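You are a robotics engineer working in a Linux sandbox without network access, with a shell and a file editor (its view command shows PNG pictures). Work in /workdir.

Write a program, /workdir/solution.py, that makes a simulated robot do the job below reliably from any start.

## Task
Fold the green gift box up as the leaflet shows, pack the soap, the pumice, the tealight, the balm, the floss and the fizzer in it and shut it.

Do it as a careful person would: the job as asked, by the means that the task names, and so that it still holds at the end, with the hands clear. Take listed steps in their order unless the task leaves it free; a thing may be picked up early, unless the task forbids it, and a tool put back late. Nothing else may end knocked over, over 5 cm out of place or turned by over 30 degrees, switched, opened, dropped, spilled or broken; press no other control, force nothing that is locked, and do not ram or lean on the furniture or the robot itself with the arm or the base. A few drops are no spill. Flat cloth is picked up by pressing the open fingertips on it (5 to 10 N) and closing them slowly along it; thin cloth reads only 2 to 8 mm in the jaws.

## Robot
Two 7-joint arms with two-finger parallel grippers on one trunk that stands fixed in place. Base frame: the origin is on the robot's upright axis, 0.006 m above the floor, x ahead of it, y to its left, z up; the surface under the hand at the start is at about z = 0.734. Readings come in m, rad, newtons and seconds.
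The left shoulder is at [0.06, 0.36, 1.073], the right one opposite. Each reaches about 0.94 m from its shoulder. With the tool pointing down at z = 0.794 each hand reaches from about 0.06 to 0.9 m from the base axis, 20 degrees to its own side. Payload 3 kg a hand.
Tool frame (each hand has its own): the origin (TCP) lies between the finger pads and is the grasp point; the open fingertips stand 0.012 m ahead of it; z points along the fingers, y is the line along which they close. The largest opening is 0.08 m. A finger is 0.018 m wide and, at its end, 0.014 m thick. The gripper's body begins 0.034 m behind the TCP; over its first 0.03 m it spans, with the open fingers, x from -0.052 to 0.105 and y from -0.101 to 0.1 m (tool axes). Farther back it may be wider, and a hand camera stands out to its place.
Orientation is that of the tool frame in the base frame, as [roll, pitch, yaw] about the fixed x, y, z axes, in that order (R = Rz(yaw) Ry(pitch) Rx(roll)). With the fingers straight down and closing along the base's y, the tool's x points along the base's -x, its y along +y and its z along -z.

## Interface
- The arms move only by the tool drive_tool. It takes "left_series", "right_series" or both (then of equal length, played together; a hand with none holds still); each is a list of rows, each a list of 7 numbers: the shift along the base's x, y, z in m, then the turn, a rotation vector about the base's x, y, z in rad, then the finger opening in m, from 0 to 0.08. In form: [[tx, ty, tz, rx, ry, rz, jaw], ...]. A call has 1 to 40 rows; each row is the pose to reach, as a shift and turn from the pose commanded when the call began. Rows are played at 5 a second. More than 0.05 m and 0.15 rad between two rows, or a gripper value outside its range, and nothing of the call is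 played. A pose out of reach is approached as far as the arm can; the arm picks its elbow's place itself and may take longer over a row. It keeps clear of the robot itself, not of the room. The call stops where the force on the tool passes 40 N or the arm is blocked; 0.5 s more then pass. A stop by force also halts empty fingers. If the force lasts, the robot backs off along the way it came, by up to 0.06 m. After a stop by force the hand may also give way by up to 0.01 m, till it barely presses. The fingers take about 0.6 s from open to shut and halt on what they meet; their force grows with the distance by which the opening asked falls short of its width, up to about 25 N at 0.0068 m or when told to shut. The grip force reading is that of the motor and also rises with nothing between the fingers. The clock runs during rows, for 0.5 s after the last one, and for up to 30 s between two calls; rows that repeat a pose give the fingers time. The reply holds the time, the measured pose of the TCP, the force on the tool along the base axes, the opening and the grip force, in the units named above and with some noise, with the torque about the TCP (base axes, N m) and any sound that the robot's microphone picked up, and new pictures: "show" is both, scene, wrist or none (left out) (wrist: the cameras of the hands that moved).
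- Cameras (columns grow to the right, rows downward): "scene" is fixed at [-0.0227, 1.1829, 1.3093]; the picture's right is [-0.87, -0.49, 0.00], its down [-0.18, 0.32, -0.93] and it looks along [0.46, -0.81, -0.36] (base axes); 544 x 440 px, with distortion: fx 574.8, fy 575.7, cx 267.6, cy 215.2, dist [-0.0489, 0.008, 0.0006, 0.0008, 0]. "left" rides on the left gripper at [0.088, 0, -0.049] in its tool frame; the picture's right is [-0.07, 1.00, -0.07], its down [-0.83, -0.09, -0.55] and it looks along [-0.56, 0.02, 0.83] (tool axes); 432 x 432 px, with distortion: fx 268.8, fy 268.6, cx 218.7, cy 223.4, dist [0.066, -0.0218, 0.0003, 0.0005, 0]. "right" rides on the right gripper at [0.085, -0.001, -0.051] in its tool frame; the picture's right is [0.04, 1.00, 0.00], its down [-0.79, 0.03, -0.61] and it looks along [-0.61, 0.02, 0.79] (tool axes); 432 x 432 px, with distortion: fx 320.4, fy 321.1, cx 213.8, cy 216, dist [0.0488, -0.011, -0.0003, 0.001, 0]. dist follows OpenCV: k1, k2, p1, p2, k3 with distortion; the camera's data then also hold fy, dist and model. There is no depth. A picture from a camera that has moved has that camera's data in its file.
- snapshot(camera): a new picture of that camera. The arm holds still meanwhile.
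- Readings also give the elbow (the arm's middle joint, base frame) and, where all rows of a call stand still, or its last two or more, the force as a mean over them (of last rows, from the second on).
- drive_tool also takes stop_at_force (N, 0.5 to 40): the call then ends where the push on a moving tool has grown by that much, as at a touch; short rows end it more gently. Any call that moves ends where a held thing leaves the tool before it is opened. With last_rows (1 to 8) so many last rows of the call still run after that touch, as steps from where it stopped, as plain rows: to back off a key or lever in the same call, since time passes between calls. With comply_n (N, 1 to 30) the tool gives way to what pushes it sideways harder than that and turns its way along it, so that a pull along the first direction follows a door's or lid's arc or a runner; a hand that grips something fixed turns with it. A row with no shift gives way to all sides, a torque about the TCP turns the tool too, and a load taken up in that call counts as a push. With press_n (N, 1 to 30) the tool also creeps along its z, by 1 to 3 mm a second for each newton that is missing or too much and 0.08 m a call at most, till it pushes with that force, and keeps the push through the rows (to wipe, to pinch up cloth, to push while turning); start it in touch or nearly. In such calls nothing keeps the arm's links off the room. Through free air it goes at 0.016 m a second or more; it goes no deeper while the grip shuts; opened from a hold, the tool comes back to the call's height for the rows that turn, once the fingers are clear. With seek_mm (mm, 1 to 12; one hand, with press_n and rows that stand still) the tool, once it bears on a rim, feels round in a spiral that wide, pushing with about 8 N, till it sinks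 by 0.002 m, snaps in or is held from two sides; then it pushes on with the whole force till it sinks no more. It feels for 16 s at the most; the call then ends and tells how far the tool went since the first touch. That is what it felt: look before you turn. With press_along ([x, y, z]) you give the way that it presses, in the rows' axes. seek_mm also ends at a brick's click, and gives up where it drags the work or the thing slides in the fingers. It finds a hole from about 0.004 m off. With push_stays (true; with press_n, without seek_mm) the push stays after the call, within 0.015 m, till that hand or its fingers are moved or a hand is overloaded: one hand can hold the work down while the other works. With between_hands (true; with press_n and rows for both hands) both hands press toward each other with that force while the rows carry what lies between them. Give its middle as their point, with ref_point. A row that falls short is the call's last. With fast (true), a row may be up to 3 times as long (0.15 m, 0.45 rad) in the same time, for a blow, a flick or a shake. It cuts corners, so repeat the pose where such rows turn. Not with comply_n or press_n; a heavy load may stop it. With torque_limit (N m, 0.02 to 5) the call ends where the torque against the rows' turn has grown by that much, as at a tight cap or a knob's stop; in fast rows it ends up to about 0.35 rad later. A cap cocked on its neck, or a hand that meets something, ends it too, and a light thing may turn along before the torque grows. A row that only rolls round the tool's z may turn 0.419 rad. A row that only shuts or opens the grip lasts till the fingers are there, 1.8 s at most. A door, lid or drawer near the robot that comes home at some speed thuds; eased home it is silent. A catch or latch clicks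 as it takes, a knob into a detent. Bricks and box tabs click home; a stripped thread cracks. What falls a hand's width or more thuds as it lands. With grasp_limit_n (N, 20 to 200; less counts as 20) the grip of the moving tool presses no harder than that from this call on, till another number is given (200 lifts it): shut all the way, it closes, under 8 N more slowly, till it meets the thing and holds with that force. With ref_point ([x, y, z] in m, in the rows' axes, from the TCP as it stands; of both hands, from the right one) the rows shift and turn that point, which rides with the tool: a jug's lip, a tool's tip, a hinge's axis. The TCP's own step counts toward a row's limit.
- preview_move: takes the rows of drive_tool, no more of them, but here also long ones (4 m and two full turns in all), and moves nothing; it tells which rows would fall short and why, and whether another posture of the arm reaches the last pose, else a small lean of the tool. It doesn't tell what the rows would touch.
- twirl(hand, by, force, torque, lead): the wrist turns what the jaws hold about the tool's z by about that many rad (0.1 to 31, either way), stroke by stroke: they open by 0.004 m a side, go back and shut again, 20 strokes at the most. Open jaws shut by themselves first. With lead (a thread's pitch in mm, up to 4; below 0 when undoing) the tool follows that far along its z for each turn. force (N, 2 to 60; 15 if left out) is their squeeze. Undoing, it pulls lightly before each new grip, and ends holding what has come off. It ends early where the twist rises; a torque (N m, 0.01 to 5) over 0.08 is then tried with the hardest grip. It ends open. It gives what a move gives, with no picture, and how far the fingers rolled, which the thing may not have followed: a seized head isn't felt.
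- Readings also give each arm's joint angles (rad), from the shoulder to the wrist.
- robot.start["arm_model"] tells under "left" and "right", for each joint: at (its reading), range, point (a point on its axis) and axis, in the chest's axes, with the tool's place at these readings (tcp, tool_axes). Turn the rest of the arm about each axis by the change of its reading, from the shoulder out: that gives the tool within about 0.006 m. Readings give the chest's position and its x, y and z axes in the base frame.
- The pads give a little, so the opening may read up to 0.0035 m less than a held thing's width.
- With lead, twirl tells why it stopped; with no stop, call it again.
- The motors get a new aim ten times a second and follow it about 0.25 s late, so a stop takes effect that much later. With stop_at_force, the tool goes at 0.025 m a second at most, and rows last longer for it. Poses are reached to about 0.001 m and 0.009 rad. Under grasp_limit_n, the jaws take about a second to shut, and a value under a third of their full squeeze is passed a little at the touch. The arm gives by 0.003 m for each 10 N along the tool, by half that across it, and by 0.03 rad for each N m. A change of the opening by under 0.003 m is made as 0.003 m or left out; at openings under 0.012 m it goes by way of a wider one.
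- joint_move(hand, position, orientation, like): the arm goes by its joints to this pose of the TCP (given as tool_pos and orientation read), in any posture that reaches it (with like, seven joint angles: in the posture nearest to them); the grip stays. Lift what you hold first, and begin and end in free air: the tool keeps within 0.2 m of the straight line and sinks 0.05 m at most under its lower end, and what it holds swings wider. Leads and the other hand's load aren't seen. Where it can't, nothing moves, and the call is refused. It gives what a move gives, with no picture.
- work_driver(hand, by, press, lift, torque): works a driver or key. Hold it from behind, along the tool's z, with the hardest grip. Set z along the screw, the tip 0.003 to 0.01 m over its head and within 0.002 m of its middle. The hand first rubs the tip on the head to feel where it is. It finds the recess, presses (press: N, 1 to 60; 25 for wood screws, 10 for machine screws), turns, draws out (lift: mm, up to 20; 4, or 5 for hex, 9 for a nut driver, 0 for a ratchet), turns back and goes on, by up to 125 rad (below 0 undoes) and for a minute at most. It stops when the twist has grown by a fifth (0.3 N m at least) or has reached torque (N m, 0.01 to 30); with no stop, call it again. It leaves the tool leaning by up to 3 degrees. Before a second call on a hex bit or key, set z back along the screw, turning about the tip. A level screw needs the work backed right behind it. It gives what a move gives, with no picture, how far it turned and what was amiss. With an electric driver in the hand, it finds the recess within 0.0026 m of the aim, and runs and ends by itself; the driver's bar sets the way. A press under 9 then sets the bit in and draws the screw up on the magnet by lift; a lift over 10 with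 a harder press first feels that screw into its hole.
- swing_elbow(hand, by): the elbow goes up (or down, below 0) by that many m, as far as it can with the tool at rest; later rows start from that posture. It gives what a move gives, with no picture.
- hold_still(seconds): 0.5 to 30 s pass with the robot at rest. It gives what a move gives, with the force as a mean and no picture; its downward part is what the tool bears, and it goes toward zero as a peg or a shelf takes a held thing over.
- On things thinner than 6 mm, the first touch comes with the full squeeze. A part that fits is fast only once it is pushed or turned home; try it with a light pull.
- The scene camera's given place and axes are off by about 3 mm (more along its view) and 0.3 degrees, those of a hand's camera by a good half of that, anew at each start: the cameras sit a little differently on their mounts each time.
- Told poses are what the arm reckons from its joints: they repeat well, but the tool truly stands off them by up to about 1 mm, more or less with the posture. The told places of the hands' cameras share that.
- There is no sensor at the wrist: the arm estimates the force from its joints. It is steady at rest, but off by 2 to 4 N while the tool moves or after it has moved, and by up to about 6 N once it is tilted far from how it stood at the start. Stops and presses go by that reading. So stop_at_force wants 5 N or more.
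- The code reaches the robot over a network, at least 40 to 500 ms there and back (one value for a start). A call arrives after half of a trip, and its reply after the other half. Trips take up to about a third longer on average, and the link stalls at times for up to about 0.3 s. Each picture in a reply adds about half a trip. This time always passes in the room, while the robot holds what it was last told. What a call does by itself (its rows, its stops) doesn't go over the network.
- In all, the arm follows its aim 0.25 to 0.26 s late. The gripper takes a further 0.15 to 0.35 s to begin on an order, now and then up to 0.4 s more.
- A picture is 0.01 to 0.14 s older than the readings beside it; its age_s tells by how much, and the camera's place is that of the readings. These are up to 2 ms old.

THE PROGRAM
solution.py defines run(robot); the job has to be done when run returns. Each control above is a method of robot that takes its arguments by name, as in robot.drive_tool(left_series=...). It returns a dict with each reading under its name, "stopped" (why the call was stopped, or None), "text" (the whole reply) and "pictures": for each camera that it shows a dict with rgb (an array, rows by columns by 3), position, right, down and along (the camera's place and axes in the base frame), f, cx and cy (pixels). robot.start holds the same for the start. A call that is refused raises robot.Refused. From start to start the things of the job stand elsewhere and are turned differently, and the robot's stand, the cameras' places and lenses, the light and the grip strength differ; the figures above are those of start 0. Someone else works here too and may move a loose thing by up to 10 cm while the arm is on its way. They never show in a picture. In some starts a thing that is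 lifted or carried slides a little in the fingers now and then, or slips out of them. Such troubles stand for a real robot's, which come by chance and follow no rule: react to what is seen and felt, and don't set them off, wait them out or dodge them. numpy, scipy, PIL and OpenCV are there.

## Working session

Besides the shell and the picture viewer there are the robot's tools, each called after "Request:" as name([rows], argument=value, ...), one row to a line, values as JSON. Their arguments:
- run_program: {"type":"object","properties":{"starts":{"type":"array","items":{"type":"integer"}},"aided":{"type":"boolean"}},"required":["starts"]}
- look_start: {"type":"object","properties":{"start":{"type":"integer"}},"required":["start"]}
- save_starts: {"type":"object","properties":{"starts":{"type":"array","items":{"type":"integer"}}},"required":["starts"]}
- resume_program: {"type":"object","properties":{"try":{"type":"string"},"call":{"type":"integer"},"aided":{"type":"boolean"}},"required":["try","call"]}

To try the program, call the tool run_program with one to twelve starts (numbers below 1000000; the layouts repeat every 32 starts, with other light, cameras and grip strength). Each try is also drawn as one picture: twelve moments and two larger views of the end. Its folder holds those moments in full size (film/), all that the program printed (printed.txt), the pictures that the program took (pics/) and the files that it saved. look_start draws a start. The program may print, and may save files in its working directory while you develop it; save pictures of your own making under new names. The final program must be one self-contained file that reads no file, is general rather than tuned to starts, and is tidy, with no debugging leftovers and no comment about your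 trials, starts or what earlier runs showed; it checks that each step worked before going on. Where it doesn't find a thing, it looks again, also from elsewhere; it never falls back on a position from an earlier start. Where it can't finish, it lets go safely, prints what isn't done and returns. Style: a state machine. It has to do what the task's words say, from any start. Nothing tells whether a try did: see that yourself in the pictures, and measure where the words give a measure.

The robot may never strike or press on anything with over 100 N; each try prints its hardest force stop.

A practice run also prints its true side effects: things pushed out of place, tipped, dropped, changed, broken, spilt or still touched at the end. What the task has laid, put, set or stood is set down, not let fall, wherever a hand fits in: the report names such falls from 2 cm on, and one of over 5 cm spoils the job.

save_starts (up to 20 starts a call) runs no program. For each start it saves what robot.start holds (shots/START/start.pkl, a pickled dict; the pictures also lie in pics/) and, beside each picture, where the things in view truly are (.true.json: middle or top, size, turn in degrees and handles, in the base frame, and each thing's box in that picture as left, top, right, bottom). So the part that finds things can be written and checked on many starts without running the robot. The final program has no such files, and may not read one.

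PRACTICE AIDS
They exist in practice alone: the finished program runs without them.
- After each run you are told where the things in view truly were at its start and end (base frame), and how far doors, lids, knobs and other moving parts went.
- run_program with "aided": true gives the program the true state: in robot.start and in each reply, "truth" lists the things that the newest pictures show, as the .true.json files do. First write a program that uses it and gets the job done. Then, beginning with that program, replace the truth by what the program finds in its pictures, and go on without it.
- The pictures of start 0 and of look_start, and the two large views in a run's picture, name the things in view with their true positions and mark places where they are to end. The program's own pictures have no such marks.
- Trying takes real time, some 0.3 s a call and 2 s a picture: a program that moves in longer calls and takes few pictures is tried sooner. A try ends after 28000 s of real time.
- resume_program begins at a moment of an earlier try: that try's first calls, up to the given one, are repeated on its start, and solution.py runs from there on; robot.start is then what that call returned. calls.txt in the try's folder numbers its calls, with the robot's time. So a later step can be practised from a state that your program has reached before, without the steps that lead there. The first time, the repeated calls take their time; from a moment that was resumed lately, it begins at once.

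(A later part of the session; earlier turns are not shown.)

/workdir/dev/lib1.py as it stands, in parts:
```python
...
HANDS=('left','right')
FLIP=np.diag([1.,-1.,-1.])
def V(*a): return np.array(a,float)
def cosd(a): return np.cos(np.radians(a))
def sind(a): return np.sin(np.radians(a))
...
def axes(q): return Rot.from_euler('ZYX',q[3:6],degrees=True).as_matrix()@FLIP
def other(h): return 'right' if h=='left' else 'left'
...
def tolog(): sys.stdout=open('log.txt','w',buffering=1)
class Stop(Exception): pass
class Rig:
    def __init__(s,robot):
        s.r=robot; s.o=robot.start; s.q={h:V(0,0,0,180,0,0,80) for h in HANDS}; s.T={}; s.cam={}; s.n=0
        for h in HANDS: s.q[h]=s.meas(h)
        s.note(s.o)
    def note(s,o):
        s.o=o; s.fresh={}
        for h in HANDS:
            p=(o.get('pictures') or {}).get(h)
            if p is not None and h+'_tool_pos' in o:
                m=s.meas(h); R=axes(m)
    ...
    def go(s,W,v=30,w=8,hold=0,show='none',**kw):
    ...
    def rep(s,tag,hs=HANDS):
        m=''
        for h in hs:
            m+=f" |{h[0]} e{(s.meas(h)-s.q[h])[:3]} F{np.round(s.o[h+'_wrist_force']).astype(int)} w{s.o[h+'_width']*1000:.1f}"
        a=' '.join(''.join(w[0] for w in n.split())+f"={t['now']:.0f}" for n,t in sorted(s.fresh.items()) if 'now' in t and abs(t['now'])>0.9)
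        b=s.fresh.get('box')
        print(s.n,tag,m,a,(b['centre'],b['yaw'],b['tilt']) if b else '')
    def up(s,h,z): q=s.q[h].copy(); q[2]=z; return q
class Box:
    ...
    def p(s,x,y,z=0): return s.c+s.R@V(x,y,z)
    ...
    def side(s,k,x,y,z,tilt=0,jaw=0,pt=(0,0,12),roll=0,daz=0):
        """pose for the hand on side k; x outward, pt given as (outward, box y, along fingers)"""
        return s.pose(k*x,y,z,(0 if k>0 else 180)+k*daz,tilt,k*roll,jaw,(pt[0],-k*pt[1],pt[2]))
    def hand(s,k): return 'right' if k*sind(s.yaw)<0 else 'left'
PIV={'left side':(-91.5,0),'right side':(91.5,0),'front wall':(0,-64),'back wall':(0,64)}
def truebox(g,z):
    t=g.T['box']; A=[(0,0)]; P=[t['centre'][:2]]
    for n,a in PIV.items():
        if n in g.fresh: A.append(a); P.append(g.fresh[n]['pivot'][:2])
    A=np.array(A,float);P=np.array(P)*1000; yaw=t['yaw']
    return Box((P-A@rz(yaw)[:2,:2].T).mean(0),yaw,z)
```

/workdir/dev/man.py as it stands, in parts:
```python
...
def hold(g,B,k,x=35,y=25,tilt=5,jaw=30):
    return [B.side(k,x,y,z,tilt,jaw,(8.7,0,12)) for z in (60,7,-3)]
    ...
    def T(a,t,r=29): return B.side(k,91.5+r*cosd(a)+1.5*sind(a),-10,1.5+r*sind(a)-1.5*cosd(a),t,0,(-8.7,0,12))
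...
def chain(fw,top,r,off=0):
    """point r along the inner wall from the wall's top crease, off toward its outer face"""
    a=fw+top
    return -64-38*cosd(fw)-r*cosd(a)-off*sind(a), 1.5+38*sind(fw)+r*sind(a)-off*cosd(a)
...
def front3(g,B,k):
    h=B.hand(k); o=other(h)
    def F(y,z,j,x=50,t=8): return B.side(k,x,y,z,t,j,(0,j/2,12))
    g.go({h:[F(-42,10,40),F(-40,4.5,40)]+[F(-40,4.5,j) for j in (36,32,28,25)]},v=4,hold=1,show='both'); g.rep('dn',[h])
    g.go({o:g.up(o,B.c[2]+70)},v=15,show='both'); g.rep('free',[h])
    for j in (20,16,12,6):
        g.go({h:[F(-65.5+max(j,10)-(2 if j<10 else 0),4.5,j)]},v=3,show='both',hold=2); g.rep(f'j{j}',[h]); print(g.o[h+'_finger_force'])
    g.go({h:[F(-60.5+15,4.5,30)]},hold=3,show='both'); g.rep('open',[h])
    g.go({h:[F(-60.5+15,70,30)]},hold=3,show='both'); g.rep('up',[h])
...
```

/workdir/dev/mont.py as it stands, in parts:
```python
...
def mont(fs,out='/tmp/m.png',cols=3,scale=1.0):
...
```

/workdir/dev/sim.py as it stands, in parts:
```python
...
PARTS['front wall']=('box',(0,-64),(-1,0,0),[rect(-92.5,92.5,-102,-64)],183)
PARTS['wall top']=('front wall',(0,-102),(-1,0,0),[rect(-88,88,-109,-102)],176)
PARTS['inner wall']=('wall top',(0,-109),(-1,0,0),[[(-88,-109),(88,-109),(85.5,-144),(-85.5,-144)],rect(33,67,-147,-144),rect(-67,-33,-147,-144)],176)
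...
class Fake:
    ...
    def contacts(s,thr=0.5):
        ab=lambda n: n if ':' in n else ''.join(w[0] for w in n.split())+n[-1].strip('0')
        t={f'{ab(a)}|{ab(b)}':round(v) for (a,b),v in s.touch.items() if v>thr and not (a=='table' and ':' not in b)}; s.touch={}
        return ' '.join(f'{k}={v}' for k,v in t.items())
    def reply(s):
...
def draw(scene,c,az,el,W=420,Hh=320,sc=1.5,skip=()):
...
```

View /tmp/m.png

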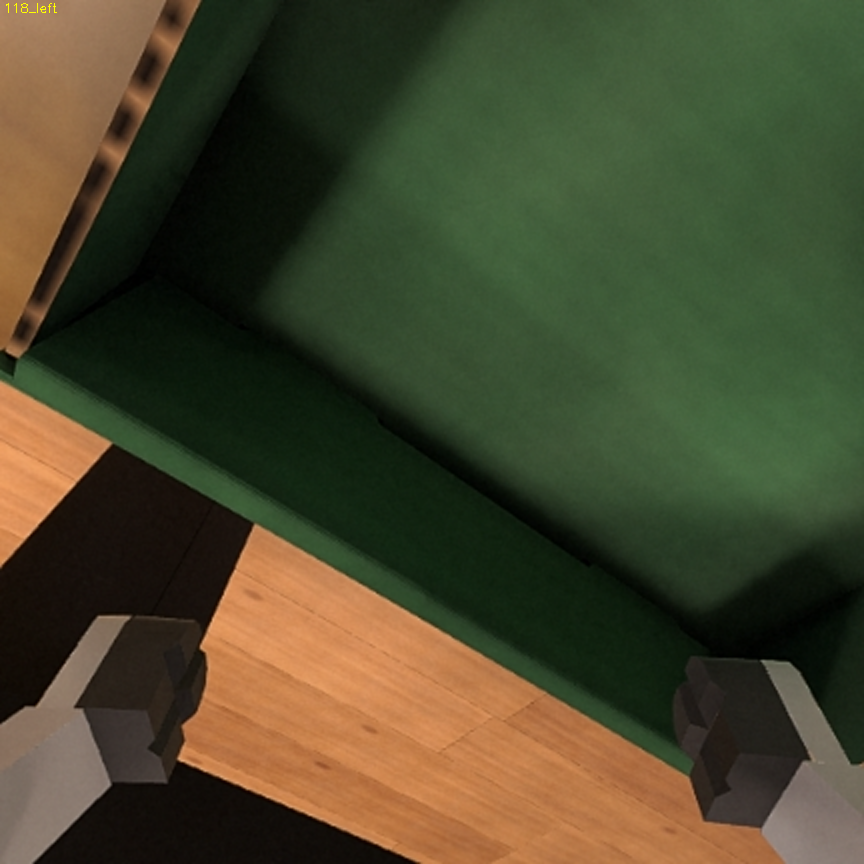

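```bash
cd /workdir && cat > solution.py <<'E'
import sys; sys.path.insert(0,'/workdir/dev')
from man import *
def run(robot):
    tolog()
    g=Rig(robot); B=truebox(g,742.4); print(B.c,B.yaw); k=-1; h='left'
    def F(z,j,x=0,t=0,y=-60.5): return B.side(k,x,y,z,t,j,(0,0,12))
    def rp(t): g.rep(t,[h]); print('   ',g.o[h+'_finger_force'],[g.T[n]['now'] for n in ('front wall','wall top','inner wall')])
    g.go({'right':B.side(1,220,40,120,0,80)})
    g.go({h:[F(70,30),F(16,30)]},v=15)
    g.go({h:[F(16,14)]},hold=2)
    g.go({h:[F(16,0)]},hold=4,show='both'); rp('pinch')
    for z in (12,8,4,0):
        g.go({h:[F(z,0)]},v=2,hold=2,show='both'); rp(f'z{z}')
    g.go({h:[F(6,0)]},v=2,hold=2,show='both'); rp(f'back')
    g.go({h:[F(6,30)]},hold=3,show='both'); rp('open')
    g.go({h:[F(70,30)]},v=15)
    print(g.o['text'][:1500])
E
```

```text
(no output)
```

Request:
resume_program(try="030_start2", call=85, aided=true)

```text
start 2: the program ran to its end; ended at 229 s after 11 calls; force stops 0; side effects: none; picture: runs/035_start2/film.png
truly, at the start (base frame, m): green gift box middle [0.565, -0.05, 0.744], turned -91.0 degrees; soap middle [0.594, -0.245, 0.751], turned -68.0 degrees; green gift box inside top [0.567, -0.05, 0.745], turned -91.0 degrees; pumice middle [0.498, -0.224, 0.752], turned -56.0 degrees; tealight middle [0.531, -0.448, 0.751], turned 33.0 degrees; balm middle [0.578, 0.2, 0.752], turned -120.0 degrees; floss middle [0.712, 0.224, 0.751], turned -158.0 degrees; fizzer middle [0.531, 0.302, 0.752], turned -125.0 degrees; green gift box right front ear middle [0.479, -0.159, 0.744], turned to 0.0 degrees (shut 90.0, open 0.0); green gift box right side middle [0.563, -0.161, 0.744], turned to 0.0 degrees (shut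 90.0, open 0.0); green gift box front wall middle [0.482, -0.049, 0.744], turned to -0.0 degrees (shut 90.0, open 0.0); green gift box wall top middle [0.459, -0.048, 0.744], turned to -0.0 degrees (shut 90.0, open 0.0); green gift box inner wall middle [0.437, -0.048, 0.744], turned to 0.0 degrees (shut 90.0, open 0.0); green gift box right back ear middle [0.645, -0.162, 0.744], turned to 0.0 degrees (shut 90.0, open 0.0); green gift box left front ear middle [0.482, 0.062, 0.744], turned to 0.0 degrees (shut 90.0, open 0.0); green gift box left side middle [0.567, 0.061, 0.744], turned to 0.0 degrees (shut 90.0, open 0.0)
truly, at the end (base frame, m): green gift box middle [0.501, -0.038, 0.744], turned -90.0 degrees; soap middle [0.594, -0.245, 0.751], turned -68.0 degrees; green gift box inside top [0.503, -0.038, 0.745], turned -90.0 degrees; pumice middle [0.498, -0.224, 0.752], turned -56.0 degrees; balm middle [0.578, 0.2, 0.752], turned -120.0 degrees; floss middle [0.712, 0.224, 0.751], turned -158.0 degrees; fizzer middle [0.531, 0.302, 0.752], turned -125.0 degrees; green gift box wall top middle [0.44, -0.038, 0.783], turned to 70.3 degrees (shut 90.0, open 0.0); green gift box inner wall middle [0.444, -0.038, 0.765], turned to 107.5 degrees (shut 90.0, open 0.0); green gift box front wall middle [0.437, -0.038, 0.763], turned to 89.6 degrees (shut 90.0, open 0.0); green gift box left front ear middle [0.44, 0.029, 0.762], turned to 89.5 degrees (shut 90.0, open 0.0); green gift box left side middle [0.501, 0.053, 0.763], turned to 91.3 degrees (shut 90.0, open 0.0); green gift box right side middle [0.501, -0.129, 0.763], turned to 91.5 degrees (shut 90.0, open 0.0); green gift box left back ear middle [0.563, 0.031, 0.762], turned to 86.0 degrees (shut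 90.0, open 0.0); green gift box right back ear middle [0.565, -0.107, 0.762], turned to 81.9 degrees (shut 90.0, open 0.0); green gift box back wall middle [0.584, -0.038, 0.744], turned to -0.0 degrees (shut 90.0, open 0.0)
truly, parts that move: green gift box right front ear turns from 90 (shut) to 0 (open) degrees: 0 at the start, 0 to 0 on the way, 0 at the end; green gift box right side turns from 90 (shut) to 0 (open) degrees: 0 at the start, 0 to 91.6 on the way, 91.5 at the end; green gift box front wall turns from 90 (shut) to 0 (open) degrees: -0 at the start, -0 to 90.6 on the way, 89.6 at the end; green gift box wall top turns from 90 (shut) to 0 (open) degrees: -0 at the start, -0 to 72.1 on the way, 70.3 at the end; green gift box inner wall turns from 90 (shut) to 0 (open) degrees: 0 at the start, 0 to 110.1 on the way, 107.5 at the end; green gift box right back ear turns from 90 (shut) to 0 (open) degrees: 0 at the start, 0 to 81.9 on the way, 81.9 at the end; green gift box left front ear turns from 90 (shut) to 0 (open) degrees: 0 at the start, 0 to 89.9 on the way, 89.5 at the end; green gift box left side turns from 90 (shut) to 0 (open) degrees: 0 at the start, 0 to 91.4 on the way, 91.3 at the end
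```

```bash
cd /workdir && dev/l 1 150
```

```text
== 035_start2/
[499.  -37.6 742.4] -90.0
4 pinch  |l e[ 0.6 -0.1  0.1] F[ 1  1 -1] w9.2 fw=90 iw=110 lbe=86 lfe=90 ls=91 rbe=82 rs=92 wt=70 ([0.501, -0.037, 0.744], -90.0, 0)
    39.8 [90.0, 70.0, 110.1]
5 z12  |l e[ 0.8 -0.7  4. ] F[-2  3  8] w9.2 fw=90 iw=110 lbe=86 lfe=90 ls=91 rbe=82 rs=92 wt=70 ([0.501, -0.038, 0.744], -90.0, 0)
    40.1 [90.0, 70.0, 110.1]
6 z8  |l e[ 0.9 -0.6  8.1] F[-4  3 18] w9.2 fw=90 iw=110 lbe=86 lfe=90 ls=91 rbe=82 rs=92 wt=70 ([0.501, -0.038, 0.744], -90.0, 0)
    40.0 [90.2, 70.0, 110.1]
7 z4  |l e[ 1.1 -0.6 11.9] F[-7  7 28] w9.2 fw=90 iw=110 lbe=86 lfe=90 ls=91 rbe=82 rs=92 wt=70 ([0.501, -0.038, 0.744], -90.0, 0)
    39.8 [90.5, 70.3, 109.8]
8 z0  |l e[ 1.2 -0.7 15.7] F[-9  9 33] w9.2 fw=91 iw=109 lbe=86 lfe=90 ls=91 rbe=82 rs=92 wt=71 ([0.501, -0.038, 0.744], -90.0, 0)
    39.9 [90.6, 71.1, 109.0]
9 back  |l e[ 1.2 -0.8  9.6] F[-6  5 20] w9.2 fw=90 iw=108 lbe=86 lfe=90 ls=91 rbe=82 rs=92 wt=72 ([0.501, -0.038, 0.744], -90.0, 0)
    39.7 [90.4, 72.1, 108.1]
10 open  |l e[ 1.1 -0.7  9.4] F[ 0 -1  0] w30.2 fw=90 iw=108 lbe=86 lfe=90 ls=91 rbe=82 rs=92 wt=70 ([0.501, -0.038, 0.744], -90.0, 0)
    0.1 [89.6, 70.3, 107.5]
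time: 228.6
left_tool_pos: [0.4389, -0.0375, 0.8245]
left_orientation: [-3.141, -0.002, 1.564]
left_wrist_force: [-0.6, 0.0, 0.1]
left_ft_torque: [-0.03, -0.07, -0.08]
left_width: 0.0302
left_finger_force: 0.0
left_joint angles: [1.131, 0.44, -0.302, 2.213, 0.255, 0.522, -0.944]
left_elbow: [0.17, 0.184, 1.325]
right_tool_pos: [0.5382, -0.2577, 0.8747]
right_orientation: [-3.138, 0.002, -1.569]
right_wrist_force: [0.1, -2.2, -0.8]
right_ft_torque: [0.22, 0.12, 0.09]
right_width: 0.0797
right_finger_force: 0.0
right_joint angles: [-0.215, 0.187, 0.412, 2.438, -0.145, 0.534, -1.258]
right_elbow: [0.197, -0.3559, 1.3689]
left joints allow a turn about the tool's z of: [3.491, -3.491]
chest position: [-0.0001, -0.0, 1.0729]
chest axes: [[1.0, 0.0, 0.0], [0.0, 1.0, 0.0], [0.0, 0.0, 1.0]]
```

```bash
cd /workdir && cat > solution.py <<'E'
import sys; sys.path.insert(0,'/workdir/dev')
from man import *
def run(robot):
    tolog()
    g=Rig(robot); B=truebox(g,742.4); print(B.c,B.yaw); k=-1; h='left'
    keys=set(robot.start)
    def rp(t):
        a,b,c=[g.T[n]['now'] for n in ('front wall','wall top','inner wall')]
        y=-64-38*cosd(a)-7*cosd(a+b)-38*cosd(a+b+c); z=1.5+38*sind(a)+7*sind(a+b)+38*sind(a+b+c)
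        print(t,g.o[h+'_finger_force'],g.o[h+'_width'],g.o[h+'_wrist_force'],[a,b,c],V(y,z),set(g.o)-keys,len(g.o['text'].split('\n')),g.T['box']['centre'],g.T['box']['foot_top_z'])
    def F(j,z=5,x=50,t=8): return B.side(k,x,-65.5+j/2,z,t,j,(0,0,12))
    g.q[h][6]=16
    for j in (13,10,7):
        g.go({h:[F(j)]},v=3,show='both',hold=2); rp(j)
    g.go({h:[F(13)]},v=3,show='both',hold=2); rp(13)
    H=hold(g,B,1,x=50,y=20,tilt=8)
    g.go({'right':H[:2]}); g.go({'right':H[2]-V(0,0,3,0,0,0,0)},v=2.5)
    def G(y,z): return B.side(k,50,y,z,8,30,(0,15,12))
    g.go({h:G(-48,5)},v=3,hold=2); g.go({h:G(-48,22)},v=5,show='both'); rp('a')
    g.go({h:G(-58,22)},v=2,hold=2,show='both'); rp('push')
    for z in (16,10,5):
        g.go({h:G(-58,z)},v=2,hold=2,show='both'); rp(z)
    g.go({h:G(-48,5)},v=2,hold=2,show='both'); rp('rel')
E
sed -n 76,86p runs/030_start2/calls.txt
```

```text
76 191.9 s drive_tool
77 193.3 s drive_tool
78 196.0 s drive_tool
79 197.8 s drive_tool
80 199.1 s drive_tool
81 200.5 s drive_tool
82 202.3 s drive_tool
83 204.6 s drive_tool
84 206.5 s drive_tool
85 208.5 s drive_tool
```

Request:
resume_program(try="030_start2", call=81, aided=true)

```text
start 2: the program ran to its end; ended at 222 s after 13 calls; force stops 0; side effects: gift is still touched; picture: runs/036_start2/film.png
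truly, at the start (base frame, m): green gift box middle [0.565, -0.05, 0.744], turned -91.0 degrees; soap middle [0.594, -0.245, 0.751], turned -68.0 degrees; green gift box inside top [0.567, -0.05, 0.745], turned -91.0 degrees; pumice middle [0.498, -0.224, 0.752], turned -56.0 degrees; tealight middle [0.531, -0.448, 0.751], turned 33.0 degrees; balm middle [0.578, 0.2, 0.752], turned -120.0 degrees; floss middle [0.712, 0.224, 0.751], turned -158.0 degrees; fizzer middle [0.531, 0.302, 0.752], turned -125.0 degrees; green gift box right front ear middle [0.479, -0.159, 0.744], turned to 0.0 degrees (shut 90.0, open 0.0); green gift box right side middle [0.563, -0.161, 0.744], turned to 0.0 degrees (shut 90.0, open 0.0); green gift box front wall middle [0.482, -0.049, 0.744], turned to -0.0 degrees (shut 90.0, open 0.0); green gift box wall top middle [0.459, -0.048, 0.744], turned to -0.0 degrees (shut 90.0, open 0.0); green gift box inner wall middle [0.437, -0.048, 0.744], turned to 0.0 degrees (shut 90.0, open 0.0); green gift box right back ear middle [0.645, -0.162, 0.744], turned to 0.0 degrees (shut 90.0, open 0.0); green gift box left front ear middle [0.482, 0.062, 0.744], turned to 0.0 degrees (shut 90.0, open 0.0); green gift box left side middle [0.567, 0.061, 0.744], turned to 0.0 degrees (shut 90.0, open 0.0)
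truly, at the end (base frame, m): green gift box middle [0.5, -0.038, 0.744], turned -89.0 degrees; green gift box inside top [0.502, -0.038, 0.745], turned -89.0 degrees; balm middle [0.578, 0.2, 0.752], turned -120.0 degrees; floss middle [0.712, 0.224, 0.751], turned -158.0 degrees; fizzer middle [0.531, 0.302, 0.752], turned -125.0 degrees; green gift box left front ear middle [0.438, 0.028, 0.762], turned to 89.5 degrees (shut 90.0, open 0.0); green gift box right side middle [0.502, -0.129, 0.763], turned to 91.6 degrees (shut 90.0, open 0.0); green gift box front wall middle [0.436, -0.039, 0.763], turned to 89.6 degrees (shut 90.0, open 0.0); green gift box right back ear middle [0.565, -0.106, 0.762], turned to 81.9 degrees (shut 90.0, open 0.0); green gift box inner wall middle [0.443, -0.039, 0.765], turned to 107.3 degrees (shut 90.0, open 0.0); green gift box wall top middle [0.439, -0.039, 0.783], turned to 70.1 degrees (shut 90.0, open 0.0); green gift box left side middle [0.498, 0.053, 0.763], turned to 91.3 degrees (shut 90.0, open 0.0); green gift box back wall middle [0.583, -0.036, 0.744], turned to 0.0 degrees (shut 90.0, open 0.0); green gift box left back ear middle [0.561, 0.033, 0.762], turned to 86.1 degrees (shut 90.0, open 0.0); green gift box lid middle [0.661, -0.035, 0.744], turned to -0.0 degrees (shut 90.0, open 0.0); green gift box right lid wing middle [0.666, -0.136, 0.744], turned to 0.0 degrees (shut 90.0, open 0.0)
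truly, parts that move: green gift box right front ear turns from 90 (shut) to 0 (open) degrees: 0 at the start, 0 to 0 on the way, 0 at the end; green gift box right side turns from 90 (shut) to 0 (open) degrees: 0 at the start, 0 to 91.6 on the way, 91.6 at the end; green gift box front wall turns from 90 (shut) to 0 (open) degrees: -0 at the start, -0 to 90.6 on the way, 89.6 at the end; green gift box wall top turns from 90 (shut) to 0 (open) degrees: -0 at the start, -0 to 98.9 on the way, 70.1 at the end; green gift box inner wall turns from 90 (shut) to 0 (open) degrees: 0 at the start, 0 to 108.5 on the way, 107.3 at the end; green gift box right back ear turns from 90 (shut) to 0 (open) degrees: 0 at the start, 0 to 81.9 on the way, 81.9 at the end; green gift box left front ear turns from 90 (shut) to 0 (open) degrees: 0 at the start, 0 to 93.3 on the way, 89.5 at the end; green gift box left side turns from 90 (shut) to 0 (open) degrees: 0 at the start, 0 to 92 on the way, 91.3 at the end
```

```bash
cd /workdir && dev/l 1 200
```

```text
== 036_start2/
[498.  -38.4 742.4] -90.0
13 8.8 0.0143 [-1.6, -0.2, 4.7] [89.1, 72.3, 100.0] [-52.3   4.2] set() 22 [0.499, -0.038, 0.744] [0.742, 0.745]
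10 7.8 0.0112 [0.9, -0.1, 2.7] [89.6, 71.0, 106.1] [-55.5   3.9] set() 22 [0.499, -0.038, 0.744] [0.742, 0.745]
7 12.4 0.0092 [-1.2, -0.6, 0.7] [89.9, 71.6, 108.5] [-57.4   3.7] set() 22 [0.499, -0.038, 0.744] [0.742, 0.745]
13 0.0 0.0133 [-0.7, -0.9, 2.4] [89.6, 70.3, 107.6] [-56.    3.9] set() 22 [0.5, -0.039, 0.744] [0.742, 0.745]
a 0.0 0.0302 [-0.5, 0.1, -1.2] [89.6, 70.1, 107.5] [-55.8   4. ] set() 20 [0.5, -0.038, 0.744] [0.742, 0.745]
push 3.1 0.0311 [5.4, -2.3, -0.7] [89.6, 70.0, 107.5] [-55.8   4. ] set() 22 [0.5, -0.038, 0.744] [0.742, 0.745]
16 2.6 0.0309 [4.3, -1.0, 4.6] [89.6, 70.1, 107.4] [-55.8   4. ] set() 22 [0.5, -0.038, 0.744] [0.742, 0.745]
10 1.9 0.0308 [2.8, -0.6, 4.4] [89.6, 70.1, 107.4] [-55.8   4. ] set() 22 [0.5, -0.038, 0.744] [0.742, 0.745]
5 2.1 0.0309 [2.9, 0.1, 3.8] [89.6, 70.1, 107.4] [-55.8   4. ] set() 22 [0.5, -0.038, 0.744] [0.742, 0.745]
rel 0.1 0.0302 [-0.9, -1.4, -1.2] [89.6, 70.1, 107.4] [-55.8   4. ] set() 22 [0.5, -0.038, 0.744] [0.742, 0.745]
```

```bash
cd /workdir && cat > solution.py <<'E'
import sys; sys.path.insert(0,'/workdir/dev')
from man import *
def run(robot):
    tolog()
    g=Rig(robot); B=truebox(g,742.4); print(B.c,B.yaw); k=-1; h='left'; o='right'
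    keys=set(robot.start)
    def rp(t):
        a,b,c=[g.T[n]['now'] for n in ('front wall','wall top','inner wall')]
        y=-64-38*cosd(a)-7*cosd(a+b)-38*cosd(a+b+c); z=1.5+38*sind(a)+7*sind(a+b)+38*sind(a+b+c)
        print(t,g.o[h+'_finger_force'],g.o[h+'_width'],g.o[h+'_wrist_force'],g.o[o+'_wrist_force'],[a,b,c],V(y,z),set(g.o)-keys,g.T['box']['centre'],g.T['box']['foot_top_z'])
    def F(j,z=6,x=62,t=12): return B.side(k,x,-60.5,z,t,j,(0,0,12))
    def P(z): return B.side(-k,62,-58,z,12,0,(0,7,12))
    g.go({o:[B.side(1,70,40,80,12,0),P(65),P(50)],h:[F(30,70),F(30,40),F(30)]},v=15)
    g.go({o:P(33)},v=2.5,hold=2,show='both'); rp('press')
    for j in (13,7,13,7,13):
        g.go({h:[F(j)]},v=3,show='both',hold=2); rp(j)
    g.go({o:P(60)},v=5,hold=2,show='both'); rp('rel')
E
```

```text
(no output)
```

Request:
resume_program(try="030_start2", call=85, aided=true)

```text
start 2: the program ran to its end; ended at 225 s after 8 calls; force stops 0; side effects: the hand isn't clear of gift; picture: runs/037_start2/film.png
truly, at the start (base frame, m): green gift box middle [0.565, -0.05, 0.744], turned -91.0 degrees; soap middle [0.594, -0.245, 0.751], turned -68.0 degrees; green gift box inside top [0.567, -0.05, 0.745], turned -91.0 degrees; pumice middle [0.498, -0.224, 0.752], turned -56.0 degrees; tealight middle [0.531, -0.448, 0.751], turned 33.0 degrees; balm middle [0.578, 0.2, 0.752], turned -120.0 degrees; floss middle [0.712, 0.224, 0.751], turned -158.0 degrees; fizzer middle [0.531, 0.302, 0.752], turned -125.0 degrees; green gift box right front ear middle [0.479, -0.159, 0.744], turned to 0.0 degrees (shut 90.0, open 0.0); green gift box right side middle [0.563, -0.161, 0.744], turned to 0.0 degrees (shut 90.0, open 0.0); green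 gift box front wall middle [0.482, -0.049, 0.744], turned to -0.0 degrees (shut 90.0, open 0.0); green gift box wall top middle [0.459, -0.048, 0.744], turned to -0.0 degrees (shut 90.0, open 0.0); green gift box inner wall middle [0.437, -0.048, 0.744], turned to 0.0 degrees (shut 90.0, open 0.0); green gift box right back ear middle [0.645, -0.162, 0.744], turned to 0.0 degrees (shut 90.0, open 0.0); green gift box left front ear middle [0.482, 0.062, 0.744], turned to 0.0 degrees (shut 90.0, open 0.0); green gift box left side middle [0.567, 0.061, 0.744], turned to 0.0 degrees (shut 90.0, open 0.0)
truly, at the end (base frame, m): green gift box middle [0.5, -0.038, 0.744], turned -91.0 degrees; soap middle [0.594, -0.245, 0.751], turned -68.0 degrees; green gift box inside top [0.502, -0.038, 0.745], turned -91.0 degrees; balm middle [0.578, 0.2, 0.752], turned -120.0 degrees; floss middle [0.712, 0.224, 0.751], turned -158.0 degrees; fizzer middle [0.531, 0.302, 0.752], turned -125.0 degrees; green gift box left front ear middle [0.44, 0.03, 0.762], turned to 89.5 degrees (shut 90.0, open 0.0); green gift box right front ear middle [0.438, -0.105, 0.762], turned to 89.5 degrees (shut 90.0, open 0.0); green gift box front wall middle [0.436, -0.037, 0.763], turned to 89.5 degrees (shut 90.0, open 0.0); green gift box inner wall middle [0.443, -0.037, 0.765], turned to 107.4 degrees (shut 90.0, open 0.0); green gift box left side middle [0.501, 0.053, 0.763], turned to 91.3 degrees (shut 90.0, open 0.0); green gift box wall top middle [0.439, -0.037, 0.783], turned to 70.4 degrees (shut 90.0, open 0.0); green gift box right side middle [0.499, -0.129, 0.763], turned to 91.5 degrees (shut 90.0, open 0.0); green gift box left back ear middle [0.563, 0.031, 0.762], turned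 to 86.0 degrees (shut 90.0, open 0.0); green gift box back wall middle [0.583, -0.039, 0.744], turned to -0.0 degrees (shut 90.0, open 0.0); green gift box left lid wing middle [0.665, 0.061, 0.744], turned to 0.0 degrees (shut 90.0, open 0.0)
truly, parts that move: green gift box right front ear turns from 90 (shut) to 0 (open) degrees: 0 at the start, 0 to 90.8 on the way, 89.5 at the end; green gift box right side turns from 90 (shut) to 0 (open) degrees: 0 at the start, 0 to 91.6 on the way, 91.5 at the end; green gift box front wall turns from 90 (shut) to 0 (open) degrees: -0 at the start, -0 to 90.7 on the way, 89.5 at the end; green gift box wall top turns from 90 (shut) to 0 (open) degrees: -0 at the start, -0 to 70.4 on the way, 70.4 at the end; green gift box inner wall turns from 90 (shut) to 0 (open) degrees: 0 at the start, 0 to 108.5 on the way, 107.4 at the end; green gift box right back ear turns from 90 (shut) to 0 (open) degrees: 0 at the start, 0 to 81.9 on the way, 81.9 at the end; green gift box left front ear turns from 90 (shut) to 0 (open) degrees: 0 at the start, 0 to 91 on the way, 89.5 at the end; green gift box left side turns from 90 (shut) to 0 (open) degrees: 0 at the start, 0 to 91.4 on the way, 91.3 at the end
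```

```bash
cd /workdir && dev/l 1 200
```

```text
== 037_start2/
[499.  -37.6 742.4] -90.0
press 0.1 0.0302 [-1.7, -0.9, -1.1] [-4.7, -3.2, 27.3] [90.6, 69.4, 108.4] [-56.    3.9] {"right joints allow a turn about the tool's z of"} [0.499, -0.038, 0.744] [0.742, 0.745]
13 0.1 0.0133 [-1.3, -0.1, -1.3] [-4.8, -3.3, 27.3] [90.6, 69.4, 108.4] [-56.    3.9] set() [0.499, -0.038, 0.744] [0.742, 0.745]
7 14.2 0.0101 [-4.5, 0.5, 0.5] [-4.5, -3.3, 27.1] [90.7, 69.3, 108.4] [-55.9   3.9] set() [0.499, -0.037, 0.744] [0.742, 0.745]
13 0.1 0.0132 [-0.5, 0.3, -1.4] [-4.6, -3.1, 27.0] [90.7, 69.3, 108.5] [-56.    3.9] set() [0.499, -0.037, 0.744] [0.742, 0.745]
7 15.7 0.0102 [0.7, -1.1, -0.5] [-4.4, -3.6, 27.1] [90.7, 69.3, 108.4] [-55.9   3.9] set() [0.5, -0.038, 0.744] [0.742, 0.745]
13 0.0 0.0132 [-0.8, -0.8, 0.0] [-4.4, -3.5, 26.7] [90.7, 69.4, 108.4] [-56.    3.9] set() [0.5, -0.038, 0.744] [0.742, 0.745]
rel 0.0 0.0132 [-0.7, -0.9, 0.1] [0.0, 1.2, 0.9] [89.5, 70.4, 107.4] [-56.    3.9] {"right joints allow a turn about the tool's z of"} [0.5, -0.038, 0.744] [0.742, 0.745]
```

```bash
cd /workdir && python - <<'E'
s=open('solution.py').read()
a=s.index("    g.go({o:P(33)}")
s=s[:a]+'''    for j in (13,0): g.go({h:[F(j)]},v=3,show='both',hold=2); rp(j)
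    g.go({o:P(33)},v=2.5,hold=2,show='both'); rp('press')
    for j in (13,):
        g.go({h:[F(j)]},v=3,show='both',hold=2); rp(j)
    g.go({o:P(30)},v=2.5,hold=12,show='both'); rp('press')
    g.go({o:P(60)},v=5,hold=2,show='both'); rp('rel')
'''
open('solution.py','w').write(s)
E
```

```text
(no output)
```

Request:
resume_program(try="030_start2", call=85, aided=true)

```text
start 2: the program ran to its end; ended at 225 s after 7 calls; force stops 0; side effects: the hand isn't clear of gift; picture: runs/038_start2/film.png
truly, at the start (base frame, m): green gift box middle [0.565, -0.05, 0.744], turned -91.0 degrees; soap middle [0.594, -0.245, 0.751], turned -68.0 degrees; green gift box inside top [0.567, -0.05, 0.745], turned -91.0 degrees; pumice middle [0.498, -0.224, 0.752], turned -56.0 degrees; tealight middle [0.531, -0.448, 0.751], turned 33.0 degrees; balm middle [0.578, 0.2, 0.752], turned -120.0 degrees; floss middle [0.712, 0.224, 0.751], turned -158.0 degrees; fizzer middle [0.531, 0.302, 0.752], turned -125.0 degrees; green gift box right front ear middle [0.479, -0.159, 0.744], turned to 0.0 degrees (shut 90.0, open 0.0); green gift box right side middle [0.563, -0.161, 0.744], turned to 0.0 degrees (shut 90.0, open 0.0); green gift box front wall middle [0.482, -0.049, 0.744], turned to -0.0 degrees (shut 90.0, open 0.0); green gift box wall top middle [0.459, -0.048, 0.744], turned to -0.0 degrees (shut 90.0, open 0.0); green gift box inner wall middle [0.437, -0.048, 0.744], turned to 0.0 degrees (shut 90.0, open 0.0); green gift box right back ear middle [0.645, -0.162, 0.744], turned to 0.0 degrees (shut 90.0, open 0.0); green gift box left front ear middle [0.482, 0.062, 0.744], turned to 0.0 degrees (shut 90.0, open 0.0);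 green gift box left side middle [0.567, 0.061, 0.744], turned to 0.0 degrees (shut 90.0, open 0.0)
truly, at the end (base frame, m): green gift box middle [0.501, -0.037, 0.744], turned -89.0 degrees; soap middle [0.594, -0.245, 0.751], turned -68.0 degrees; green gift box inside top [0.503, -0.036, 0.745], turned -89.0 degrees; balm middle [0.578, 0.2, 0.752], turned -120.0 degrees; floss middle [0.712, 0.224, 0.751], turned -158.0 degrees; fizzer middle [0.531, 0.302, 0.752], turned -125.0 degrees; green gift box left front ear middle [0.439, 0.03, 0.762], turned to 89.5 degrees (shut 90.0, open 0.0); green gift box right front ear middle [0.442, -0.105, 0.762], turned to 89.5 degrees (shut 90.0, open 0.0); green gift box left side middle [0.5, 0.055, 0.763], turned to 91.3 degrees (shut 90.0, open 0.0); green gift box front wall middle [0.437, -0.038, 0.763], turned to 89.2 degrees (shut 90.0, open 0.0); green gift box inner wall middle [0.444, -0.038, 0.763], turned to 90.9 degrees (shut 90.0, open 0.0); green gift box wall top middle [0.44, -0.038, 0.782], turned to 88.0 degrees (shut 90.0, open 0.0); green gift box right side middle [0.503, -0.127, 0.763], turned to 91.5 degrees (shut 90.0, open 0.0); green gift box left back ear middle [0.562, 0.034, 0.762], turned to 86.0 degrees (shut 90.0, open 0.0); green gift box right back ear middle [0.567, -0.105, 0.762], turned to 81.9 degrees (shut 90.0, open 0.0); green gift box back wall middle [0.585, -0.035, 0.744], turned to -0.0 degrees (shut 90.0, open 0.0)
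truly, parts that move: green gift box right front ear turns from 90 (shut) to 0 (open) degrees: 0 at the start, 0 to 91.1 on the way, 89.5 at the end; green gift box right side turns from 90 (shut) to 0 (open) degrees: 0 at the start, 0 to 91.6 on the way, 91.5 at the end; green gift box front wall turns from 90 (shut) to 0 (open) degrees: -0 at the start, -0 to 90.7 on the way, 89.2 at the end; green gift box wall top turns from 90 (shut) to 0 (open) degrees: -0 at the start, -0 to 88 on the way, 88 at the end; green gift box inner wall turns from 90 (shut) to 0 (open) degrees: 0 at the start, 0 to 109.6 on the way, 90.9 at the end; green gift box right back ear turns from 90 (shut) to 0 (open) degrees: 0 at the start, 0 to 81.9 on the way, 81.9 at the end; green gift box left front ear turns from 90 (shut) to 0 (open) degrees: 0 at the start, 0 to 91.1 on the way, 89.5 at the end; green gift box left side turns from 90 (shut) to 0 (open) degrees: 0 at the start, 0 to 91.4 on the way, 91.3 at the end
```

```bash
cd /workdir && dev/l 1 200
```

```text
== 038_start2/
[499.  -37.6 742.4] -90.0
13 0.1 0.0133 [-0.8, -0.3, -0.4] [0.8, 0.9, -0.6] [89.6, 70.3, 107.5] [-56.    3.9] set() [0.499, -0.038, 0.744] [0.742, 0.745]
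0 39.9 0.0092 [-0.8, -0.2, -0.6] [0.7, 0.7, -0.6] [90.0, 70.6, 109.6] [-57.5   3.8] set() [0.501, -0.037, 0.744] [0.742, 0.745]
press 40.1 0.0092 [2.7, -0.8, -0.1] [-7.4, -2.1, 24.6] [90.5, 71.8, 108.5] [-57.5   3.6] {"right joints allow a turn about the tool's z of"} [0.501, -0.036, 0.744] [0.742, 0.745]
   TEXT 5 ['heard: click, click']
13 0.0 0.0132 [-1.3, -0.5, -0.8] [-4.8, -0.6, 21.6] [90.7, 85.8, 93.1] [-56.3   1.9] {'heard'} [0.501, -0.036, 0.744] [0.742, 0.745]
press 0.0 0.0132 [-1.0, -0.6, -0.9] [-6.7, -0.5, 28.7] [90.7, 87.9, 93.1] [-57.7   1.7] {"right joints allow a turn about the tool's z of"} [0.501, -0.036, 0.744] [0.742, 0.745]
rel 0.0 0.0132 [-1.1, -0.7, -1.1] [-0.3, 0.4, 0.1] [89.2, 88.0, 90.9] [-56.3   1.9] {"right joints allow a turn about the tool's z of"} [0.501, -0.037, 0.744] [0.742, 0.745]
```

```bash
cd /workdir
cat >> dev/lib1.py <<'E'
def turn(q,point,axis,deg):
    R=Rot.from_rotvec(np.radians(deg)*np.asarray(axis)).as_matrix(); e=Rot.from_matrix(R@axes(q)@FLIP).as_euler('ZYX',degrees=True)
    e[0]+=360*round((q[3]-e[0])/360)
    return np.r_[point+R@(q[:3]-point),e,q[6]]
E
cat >> dev/man.py <<'E'
def grip_front(B,k,z=12,j=0): return B.side(k,62,-60.5,z,10,j)
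def wing(g,B,k,first):
    h=B.hand(k); o=other(h); X=B.R[:,0]
    def H(b,x=100,t=35,J=80,r=126): return B.side(k,x,64+r*cosd(b)+1.5,1.5+r*sind(b)-23,t,J,(-8.7,J/2,12))
    def W(w,j,up=0): return B.side(k,86.7+9*cosd(w),64-9*sind(w),113,20,j,(-8.7,0,12+up),daz=-w)
    g.go({o:[grip_front(B,-k,70,30),grip_front(B,-k,12,30)],h:B.side(k,150,150,110,20,80)},v=20)
    g.go({o:[grip_front(B,-k,12,14),grip_front(B,-k)]},hold=4)
    if first:
        T=[turn(grip_front(B,-k),B.p(0,-65.5,0),X,a) for a in (0,10,20)]
        g.go({o:T},w=4,show='both'); g.rep('tilt')
        g.go({h:[H(37,140),H(37)]},v=15)
        g.go({o:T[::-1]},w=4,show='both'); g.rep('level')
    else: g.go({h:[H(34,140),H(34)]},v=15)
    g.go({o:grip_front(B,-k,10)},v=2)
    g.go({h:[H(50),H(65),H(80,98,30),H(90,96,22,r=134)]},v=10,show='both',hold=5); g.rep('up')
    g.go({h:[H(90,96,20,J,134) for J in (70,60,50,40,30,20,12)]+[W(0,0)]},hold=4,show='both'); g.rep('pinch')
    g.go({h:[W(w,0) for w in range(15,106,15)]},w=8,hold=10,show='both'); g.rep('twist')
    g.go({h:[W(80,0),W(60,0),W(60,25)]},hold=3); g.go({h:[W(60,25,60)]},v=10,show='both'); g.rep('rel')
    g.go({h:B.side(k,130,60,190,5,30)})
def flap(g,B,k,b=46):
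    h=B.hand(k)
    def P(b,j,roll=0,dy=0,dz=0): return B.side(k,45,64+156.3*cosd(b)+dy,1.5+156.3*sind(b)+dz,10,j,(0,0,12+4),roll=roll)
    g.go({h:[P(b,70,0,10,70),P(b,70,0,10,0)]},v=15,show='both'); g.rep('straddle')
    g.go({h:[P(b,j,0,min(10,j/2-1.5)) for j in (50,35,28,22,16,10,3,0)]},hold=3,show='both'); g.rep('pinch')
    g.go({h:[P(35,0,15),P(22,0,35)]},v=8,w=5,hold=10,show='both'); g.rep('fold')
    g.go({h:[P(35,0,0),P(35,40)]},v=8,w=5,hold=3,show='both'); g.rep('back')
    g.go({h:[P(45,40,0,0,70)]},v=10,show='both'); g.rep('rel')
def ungrip(g,B,k):
    g.go({B.hand(k):grip_front(B,k,12,30)},hold=2); g.go({B.hand(k):grip_front(B,k,70,30)})
E
cat > dev/t2.py <<'E'
from man import *; from sim import *; from mont import mont; import time
F={'left side':(91,91),'right side':(91,91),'front wall':(90,90),'wall top':(89,89),'inner wall':(91,91)}; F.update({f'{a} front ear':(90,90) for a in ('left','right')}); F.update({f'{a} back ear':(85,82) for a in ('left','right')})
def start(F,**kw):
    r=Fake((500,-40),folds=F,**kw); g=Rig(r); B=truebox(g,742.4)
    def rp(t,hs=HANDS):
        a=r.ang(); print(t,' '.join(f"{h[0]}F{np.round(g.o[h+'_wrist_force']).astype(int)}" for h in hs),' '.join(''.join(w[0] for w in n.split())+f'={a[n]:.0f}' for n in a if 'lid' in n or n=='back wall'),g.T['box']['centre'],g.T['box']['yaw'],g.T['box']['tilt'],'\n     ',' '.join(c for c in r.contacts(1).split() if 'fe' not in c))
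    g.rep=rp
    return r,g,B
if __name__=='__main__':
    r,g,B=start(F)
    wing(g,B,1,True); ungrip(g,B,-1); wing(g,B,-1,False); flap(g,B,-1,r.ang()['back wall'])
    mont([draw(f,B.p(0,60,90),-20,35,sc=0.9) for f in r.frames[0:6]+r.frames[10:13]])
E
cd dev && python t2.py | cut -c1-200
```

```text
tilt lF[0 0 0] rF[0 0 0] bw=-2 l=-1 lf=-0 llw=-0 rlw=-0 [0.4962, -0.0397, 0.764] -89.8 18 
      fw|l:f-=26 iw|l:f+=25
level lF[-1  2  3] rF[ 1 -2 -1] bw=14 l=10 lf=-0 llw=-0 rlw=7 [0.501, -0.0401, 0.7538] -89.6 5 
      fw|l:f-=27 iw|l:f+=26 rlw|r:f-=5
up lF[-2  0  1] rF[2 0 0] bw=80 l=11 lf=-0 llw=-0 rlw=5 [0.4996, -0.0406, 0.753] -90.5 5 
      fw|l:f-=28 iw|l:f+=27 rlw|r:f-=5 lbe|bw=2 rbe|bw=3
pinch lF[-2  1  1] rF[ 3 -1  0] bw=83 l=6 lf=-0 llw=-0 rlw=-0 [0.4991, -0.0401, 0.7534] -90.5 5 
      fw|l:f-=27 iw|l:f+=26 rlw|r:f-=11 rlw|r:body=3 rlw|r:f+=8
twist lF[-1 -1  1] rF[ 1  1 -2] bw=74 l=6 lf=-0 llw=-0 rlw=92 [0.4987, -0.0411, 0.7534] -91.6 4 
      fw|l:f-=27 iw|l:f+=26 rlw|r:body=1 rlw|r:f+=18 rlw|r:f-=17
rel lF[0 0 0] rF[0 0 0] bw=33 l=-1 lf=-0 llw=-0 rlw=46 [0.4998, -0.0372, 0.7455] -90.1 1 
      fw|l:f-=26 iw|l:f+=25 rlw|r:f+=17 rlw|r:f-=15
up lF[1 0 0] rF[-2  0  1] bw=81 l=10 lf=-0 llw=2 rlw=44 [0.5001, -0.0371, 0.7458] -89.6 2 
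      fw|l:f-=25 iw|l:f+=25 fw|r:f+=27 iw|r:f-=26 llw|l:f+=2
pinch lF[3 1 0] rF[-3 -1  1] bw=84 l=5 lf=1 llw=-0 rlw=44 [0.4994, -0.0372, 0.7467] -89.5 2 
      fw|r:f+=29 iw|r:f-=26 llw|l:f+=18 lf|l:black=7 llw|l:f-=9
twist lF[3 2 0] rF[-3 -2  0] bw=80 l=3 lf=-8 llw=102 rlw=43 [0.4991, -0.0393, 0.7457] -89.3 1 
      fw|r:f+=29 iw|r:f-=25 lf|l:black=7 llw|l:f+=14 llw|l:f-=11
rel lF[0 0 0] rF[0 0 0] bw=35 l=-2 lf=-1 llw=52 rlw=43 [0.5003, -0.0392, 0.7443] -89.9 0 
      fw|r:f+=27 iw|r:f-=25 lf|l:black=3 llw|l:f+=12 llw|l:f-=11
straddle lF[0 0 0] rF[0 0 0] bw=36 l=-1 lf=-0 llw=51 rlw=43 [0.5004, -0.0392, 0.7443] -90.0 0 
      fw|r:f+=25 iw|r:f-=25
pinch lF[3 0 4] rF[-2  0  0] bw=34 l=2 lf=54 llw=51 rlw=43 [0.499, -0.0391, 0.7446] -89.7 1 
      fw|r:f+=32 iw|r:f-=26 lf|l:f+=16 l|l:f-=1 lf|l:f-=10
fold lF[0 1 1] rF[0 0 0] bw=22 l=-0 lf=103 llw=51 rlw=43 [0.5006, -0.0395, 0.7447] -89.7 0 
      fw|r:f+=28 iw|r:f-=26 lf|l:f+=17 lf|l:f-=18 l|l:f-=8
back lF[0 0 0] rF[0 0 0] bw=36 l=-1 lf=53 llw=50 rlw=43 [0.5005, -0.0396, 0.7447] -89.9 1 
      fw|r:f+=28 iw|r:f-=30 lf|l:f+=15 lf|l:f-=15
rel lF[0 0 0] rF[0 0 0] bw=36 l=-1 lf=53 llw=50 rlw=43 [0.5007, -0.0396, 0.7447] -89.9 1 
      fw|r:f+=25 iw|r:f-=25
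```

View /tmp/m.png

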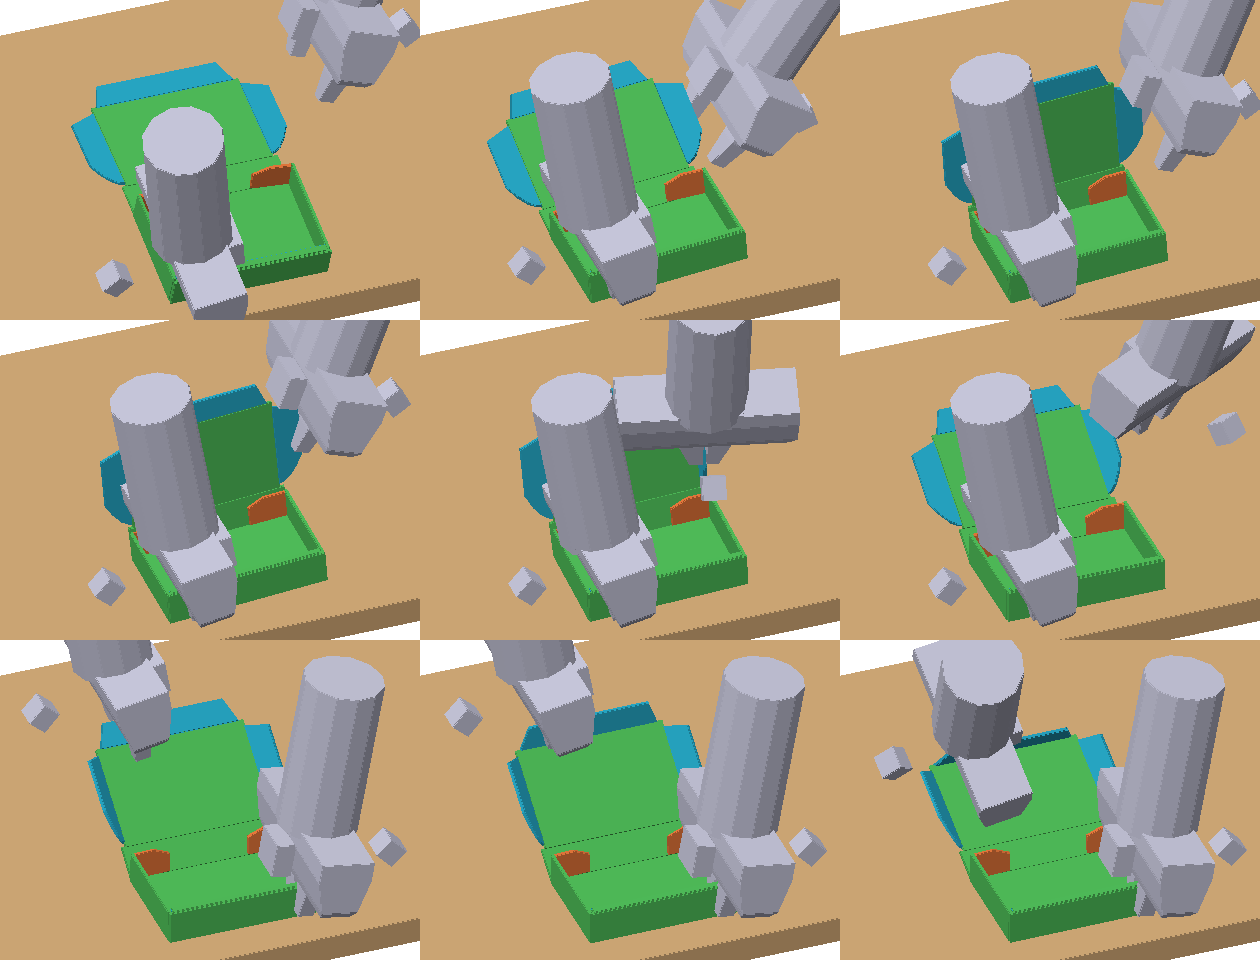

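```bash
cd /workdir && sed -i 's/64-9\*sind(w),113,20,j/64-9*sind(w),117,25,j/; s/H(90,96,22,r=134)/H(90,96,25,r=138)/; s/H(90,96,20,J,134)/H(90,96,25,J,138)/' dev/man.py && python - <<'E'
s=open('/workdir/dev/lib1.py').read()
s=s.replace("if 'now' in t and abs(t['now'])>0.9)","if 'now' in t and abs(t['now'])>0.9 and not (s.late and abs(t['now']-90)<2.5 and 'lid' not in n and n!='back wall'))").replace("class Rig:\n","class Rig:\n    late=False\n")
open('/workdir/dev/lib1.py','w').write(s)
E
cat > solution.py <<'E'
import sys; sys.path.insert(0,'/workdir/dev')
from man import *
def run(robot):
    tolog()
    g=Rig(robot); g.late=True; B=truebox(g,742.4); print(B.c,B.yaw)
    g.go({h:g.up(h,B.c[2]+90) for h in HANDS})
    wing(g,B,1,True); ungrip(g,B,-1); B=truebox(g,742.4); wing(g,B,-1,False); flap(g,B,-1,g.T['back wall']['now']); ungrip(g,B,1)
E
tail -1 runs/038_start2/calls.txt
```

```text
92 225.1 s drive_tool
```

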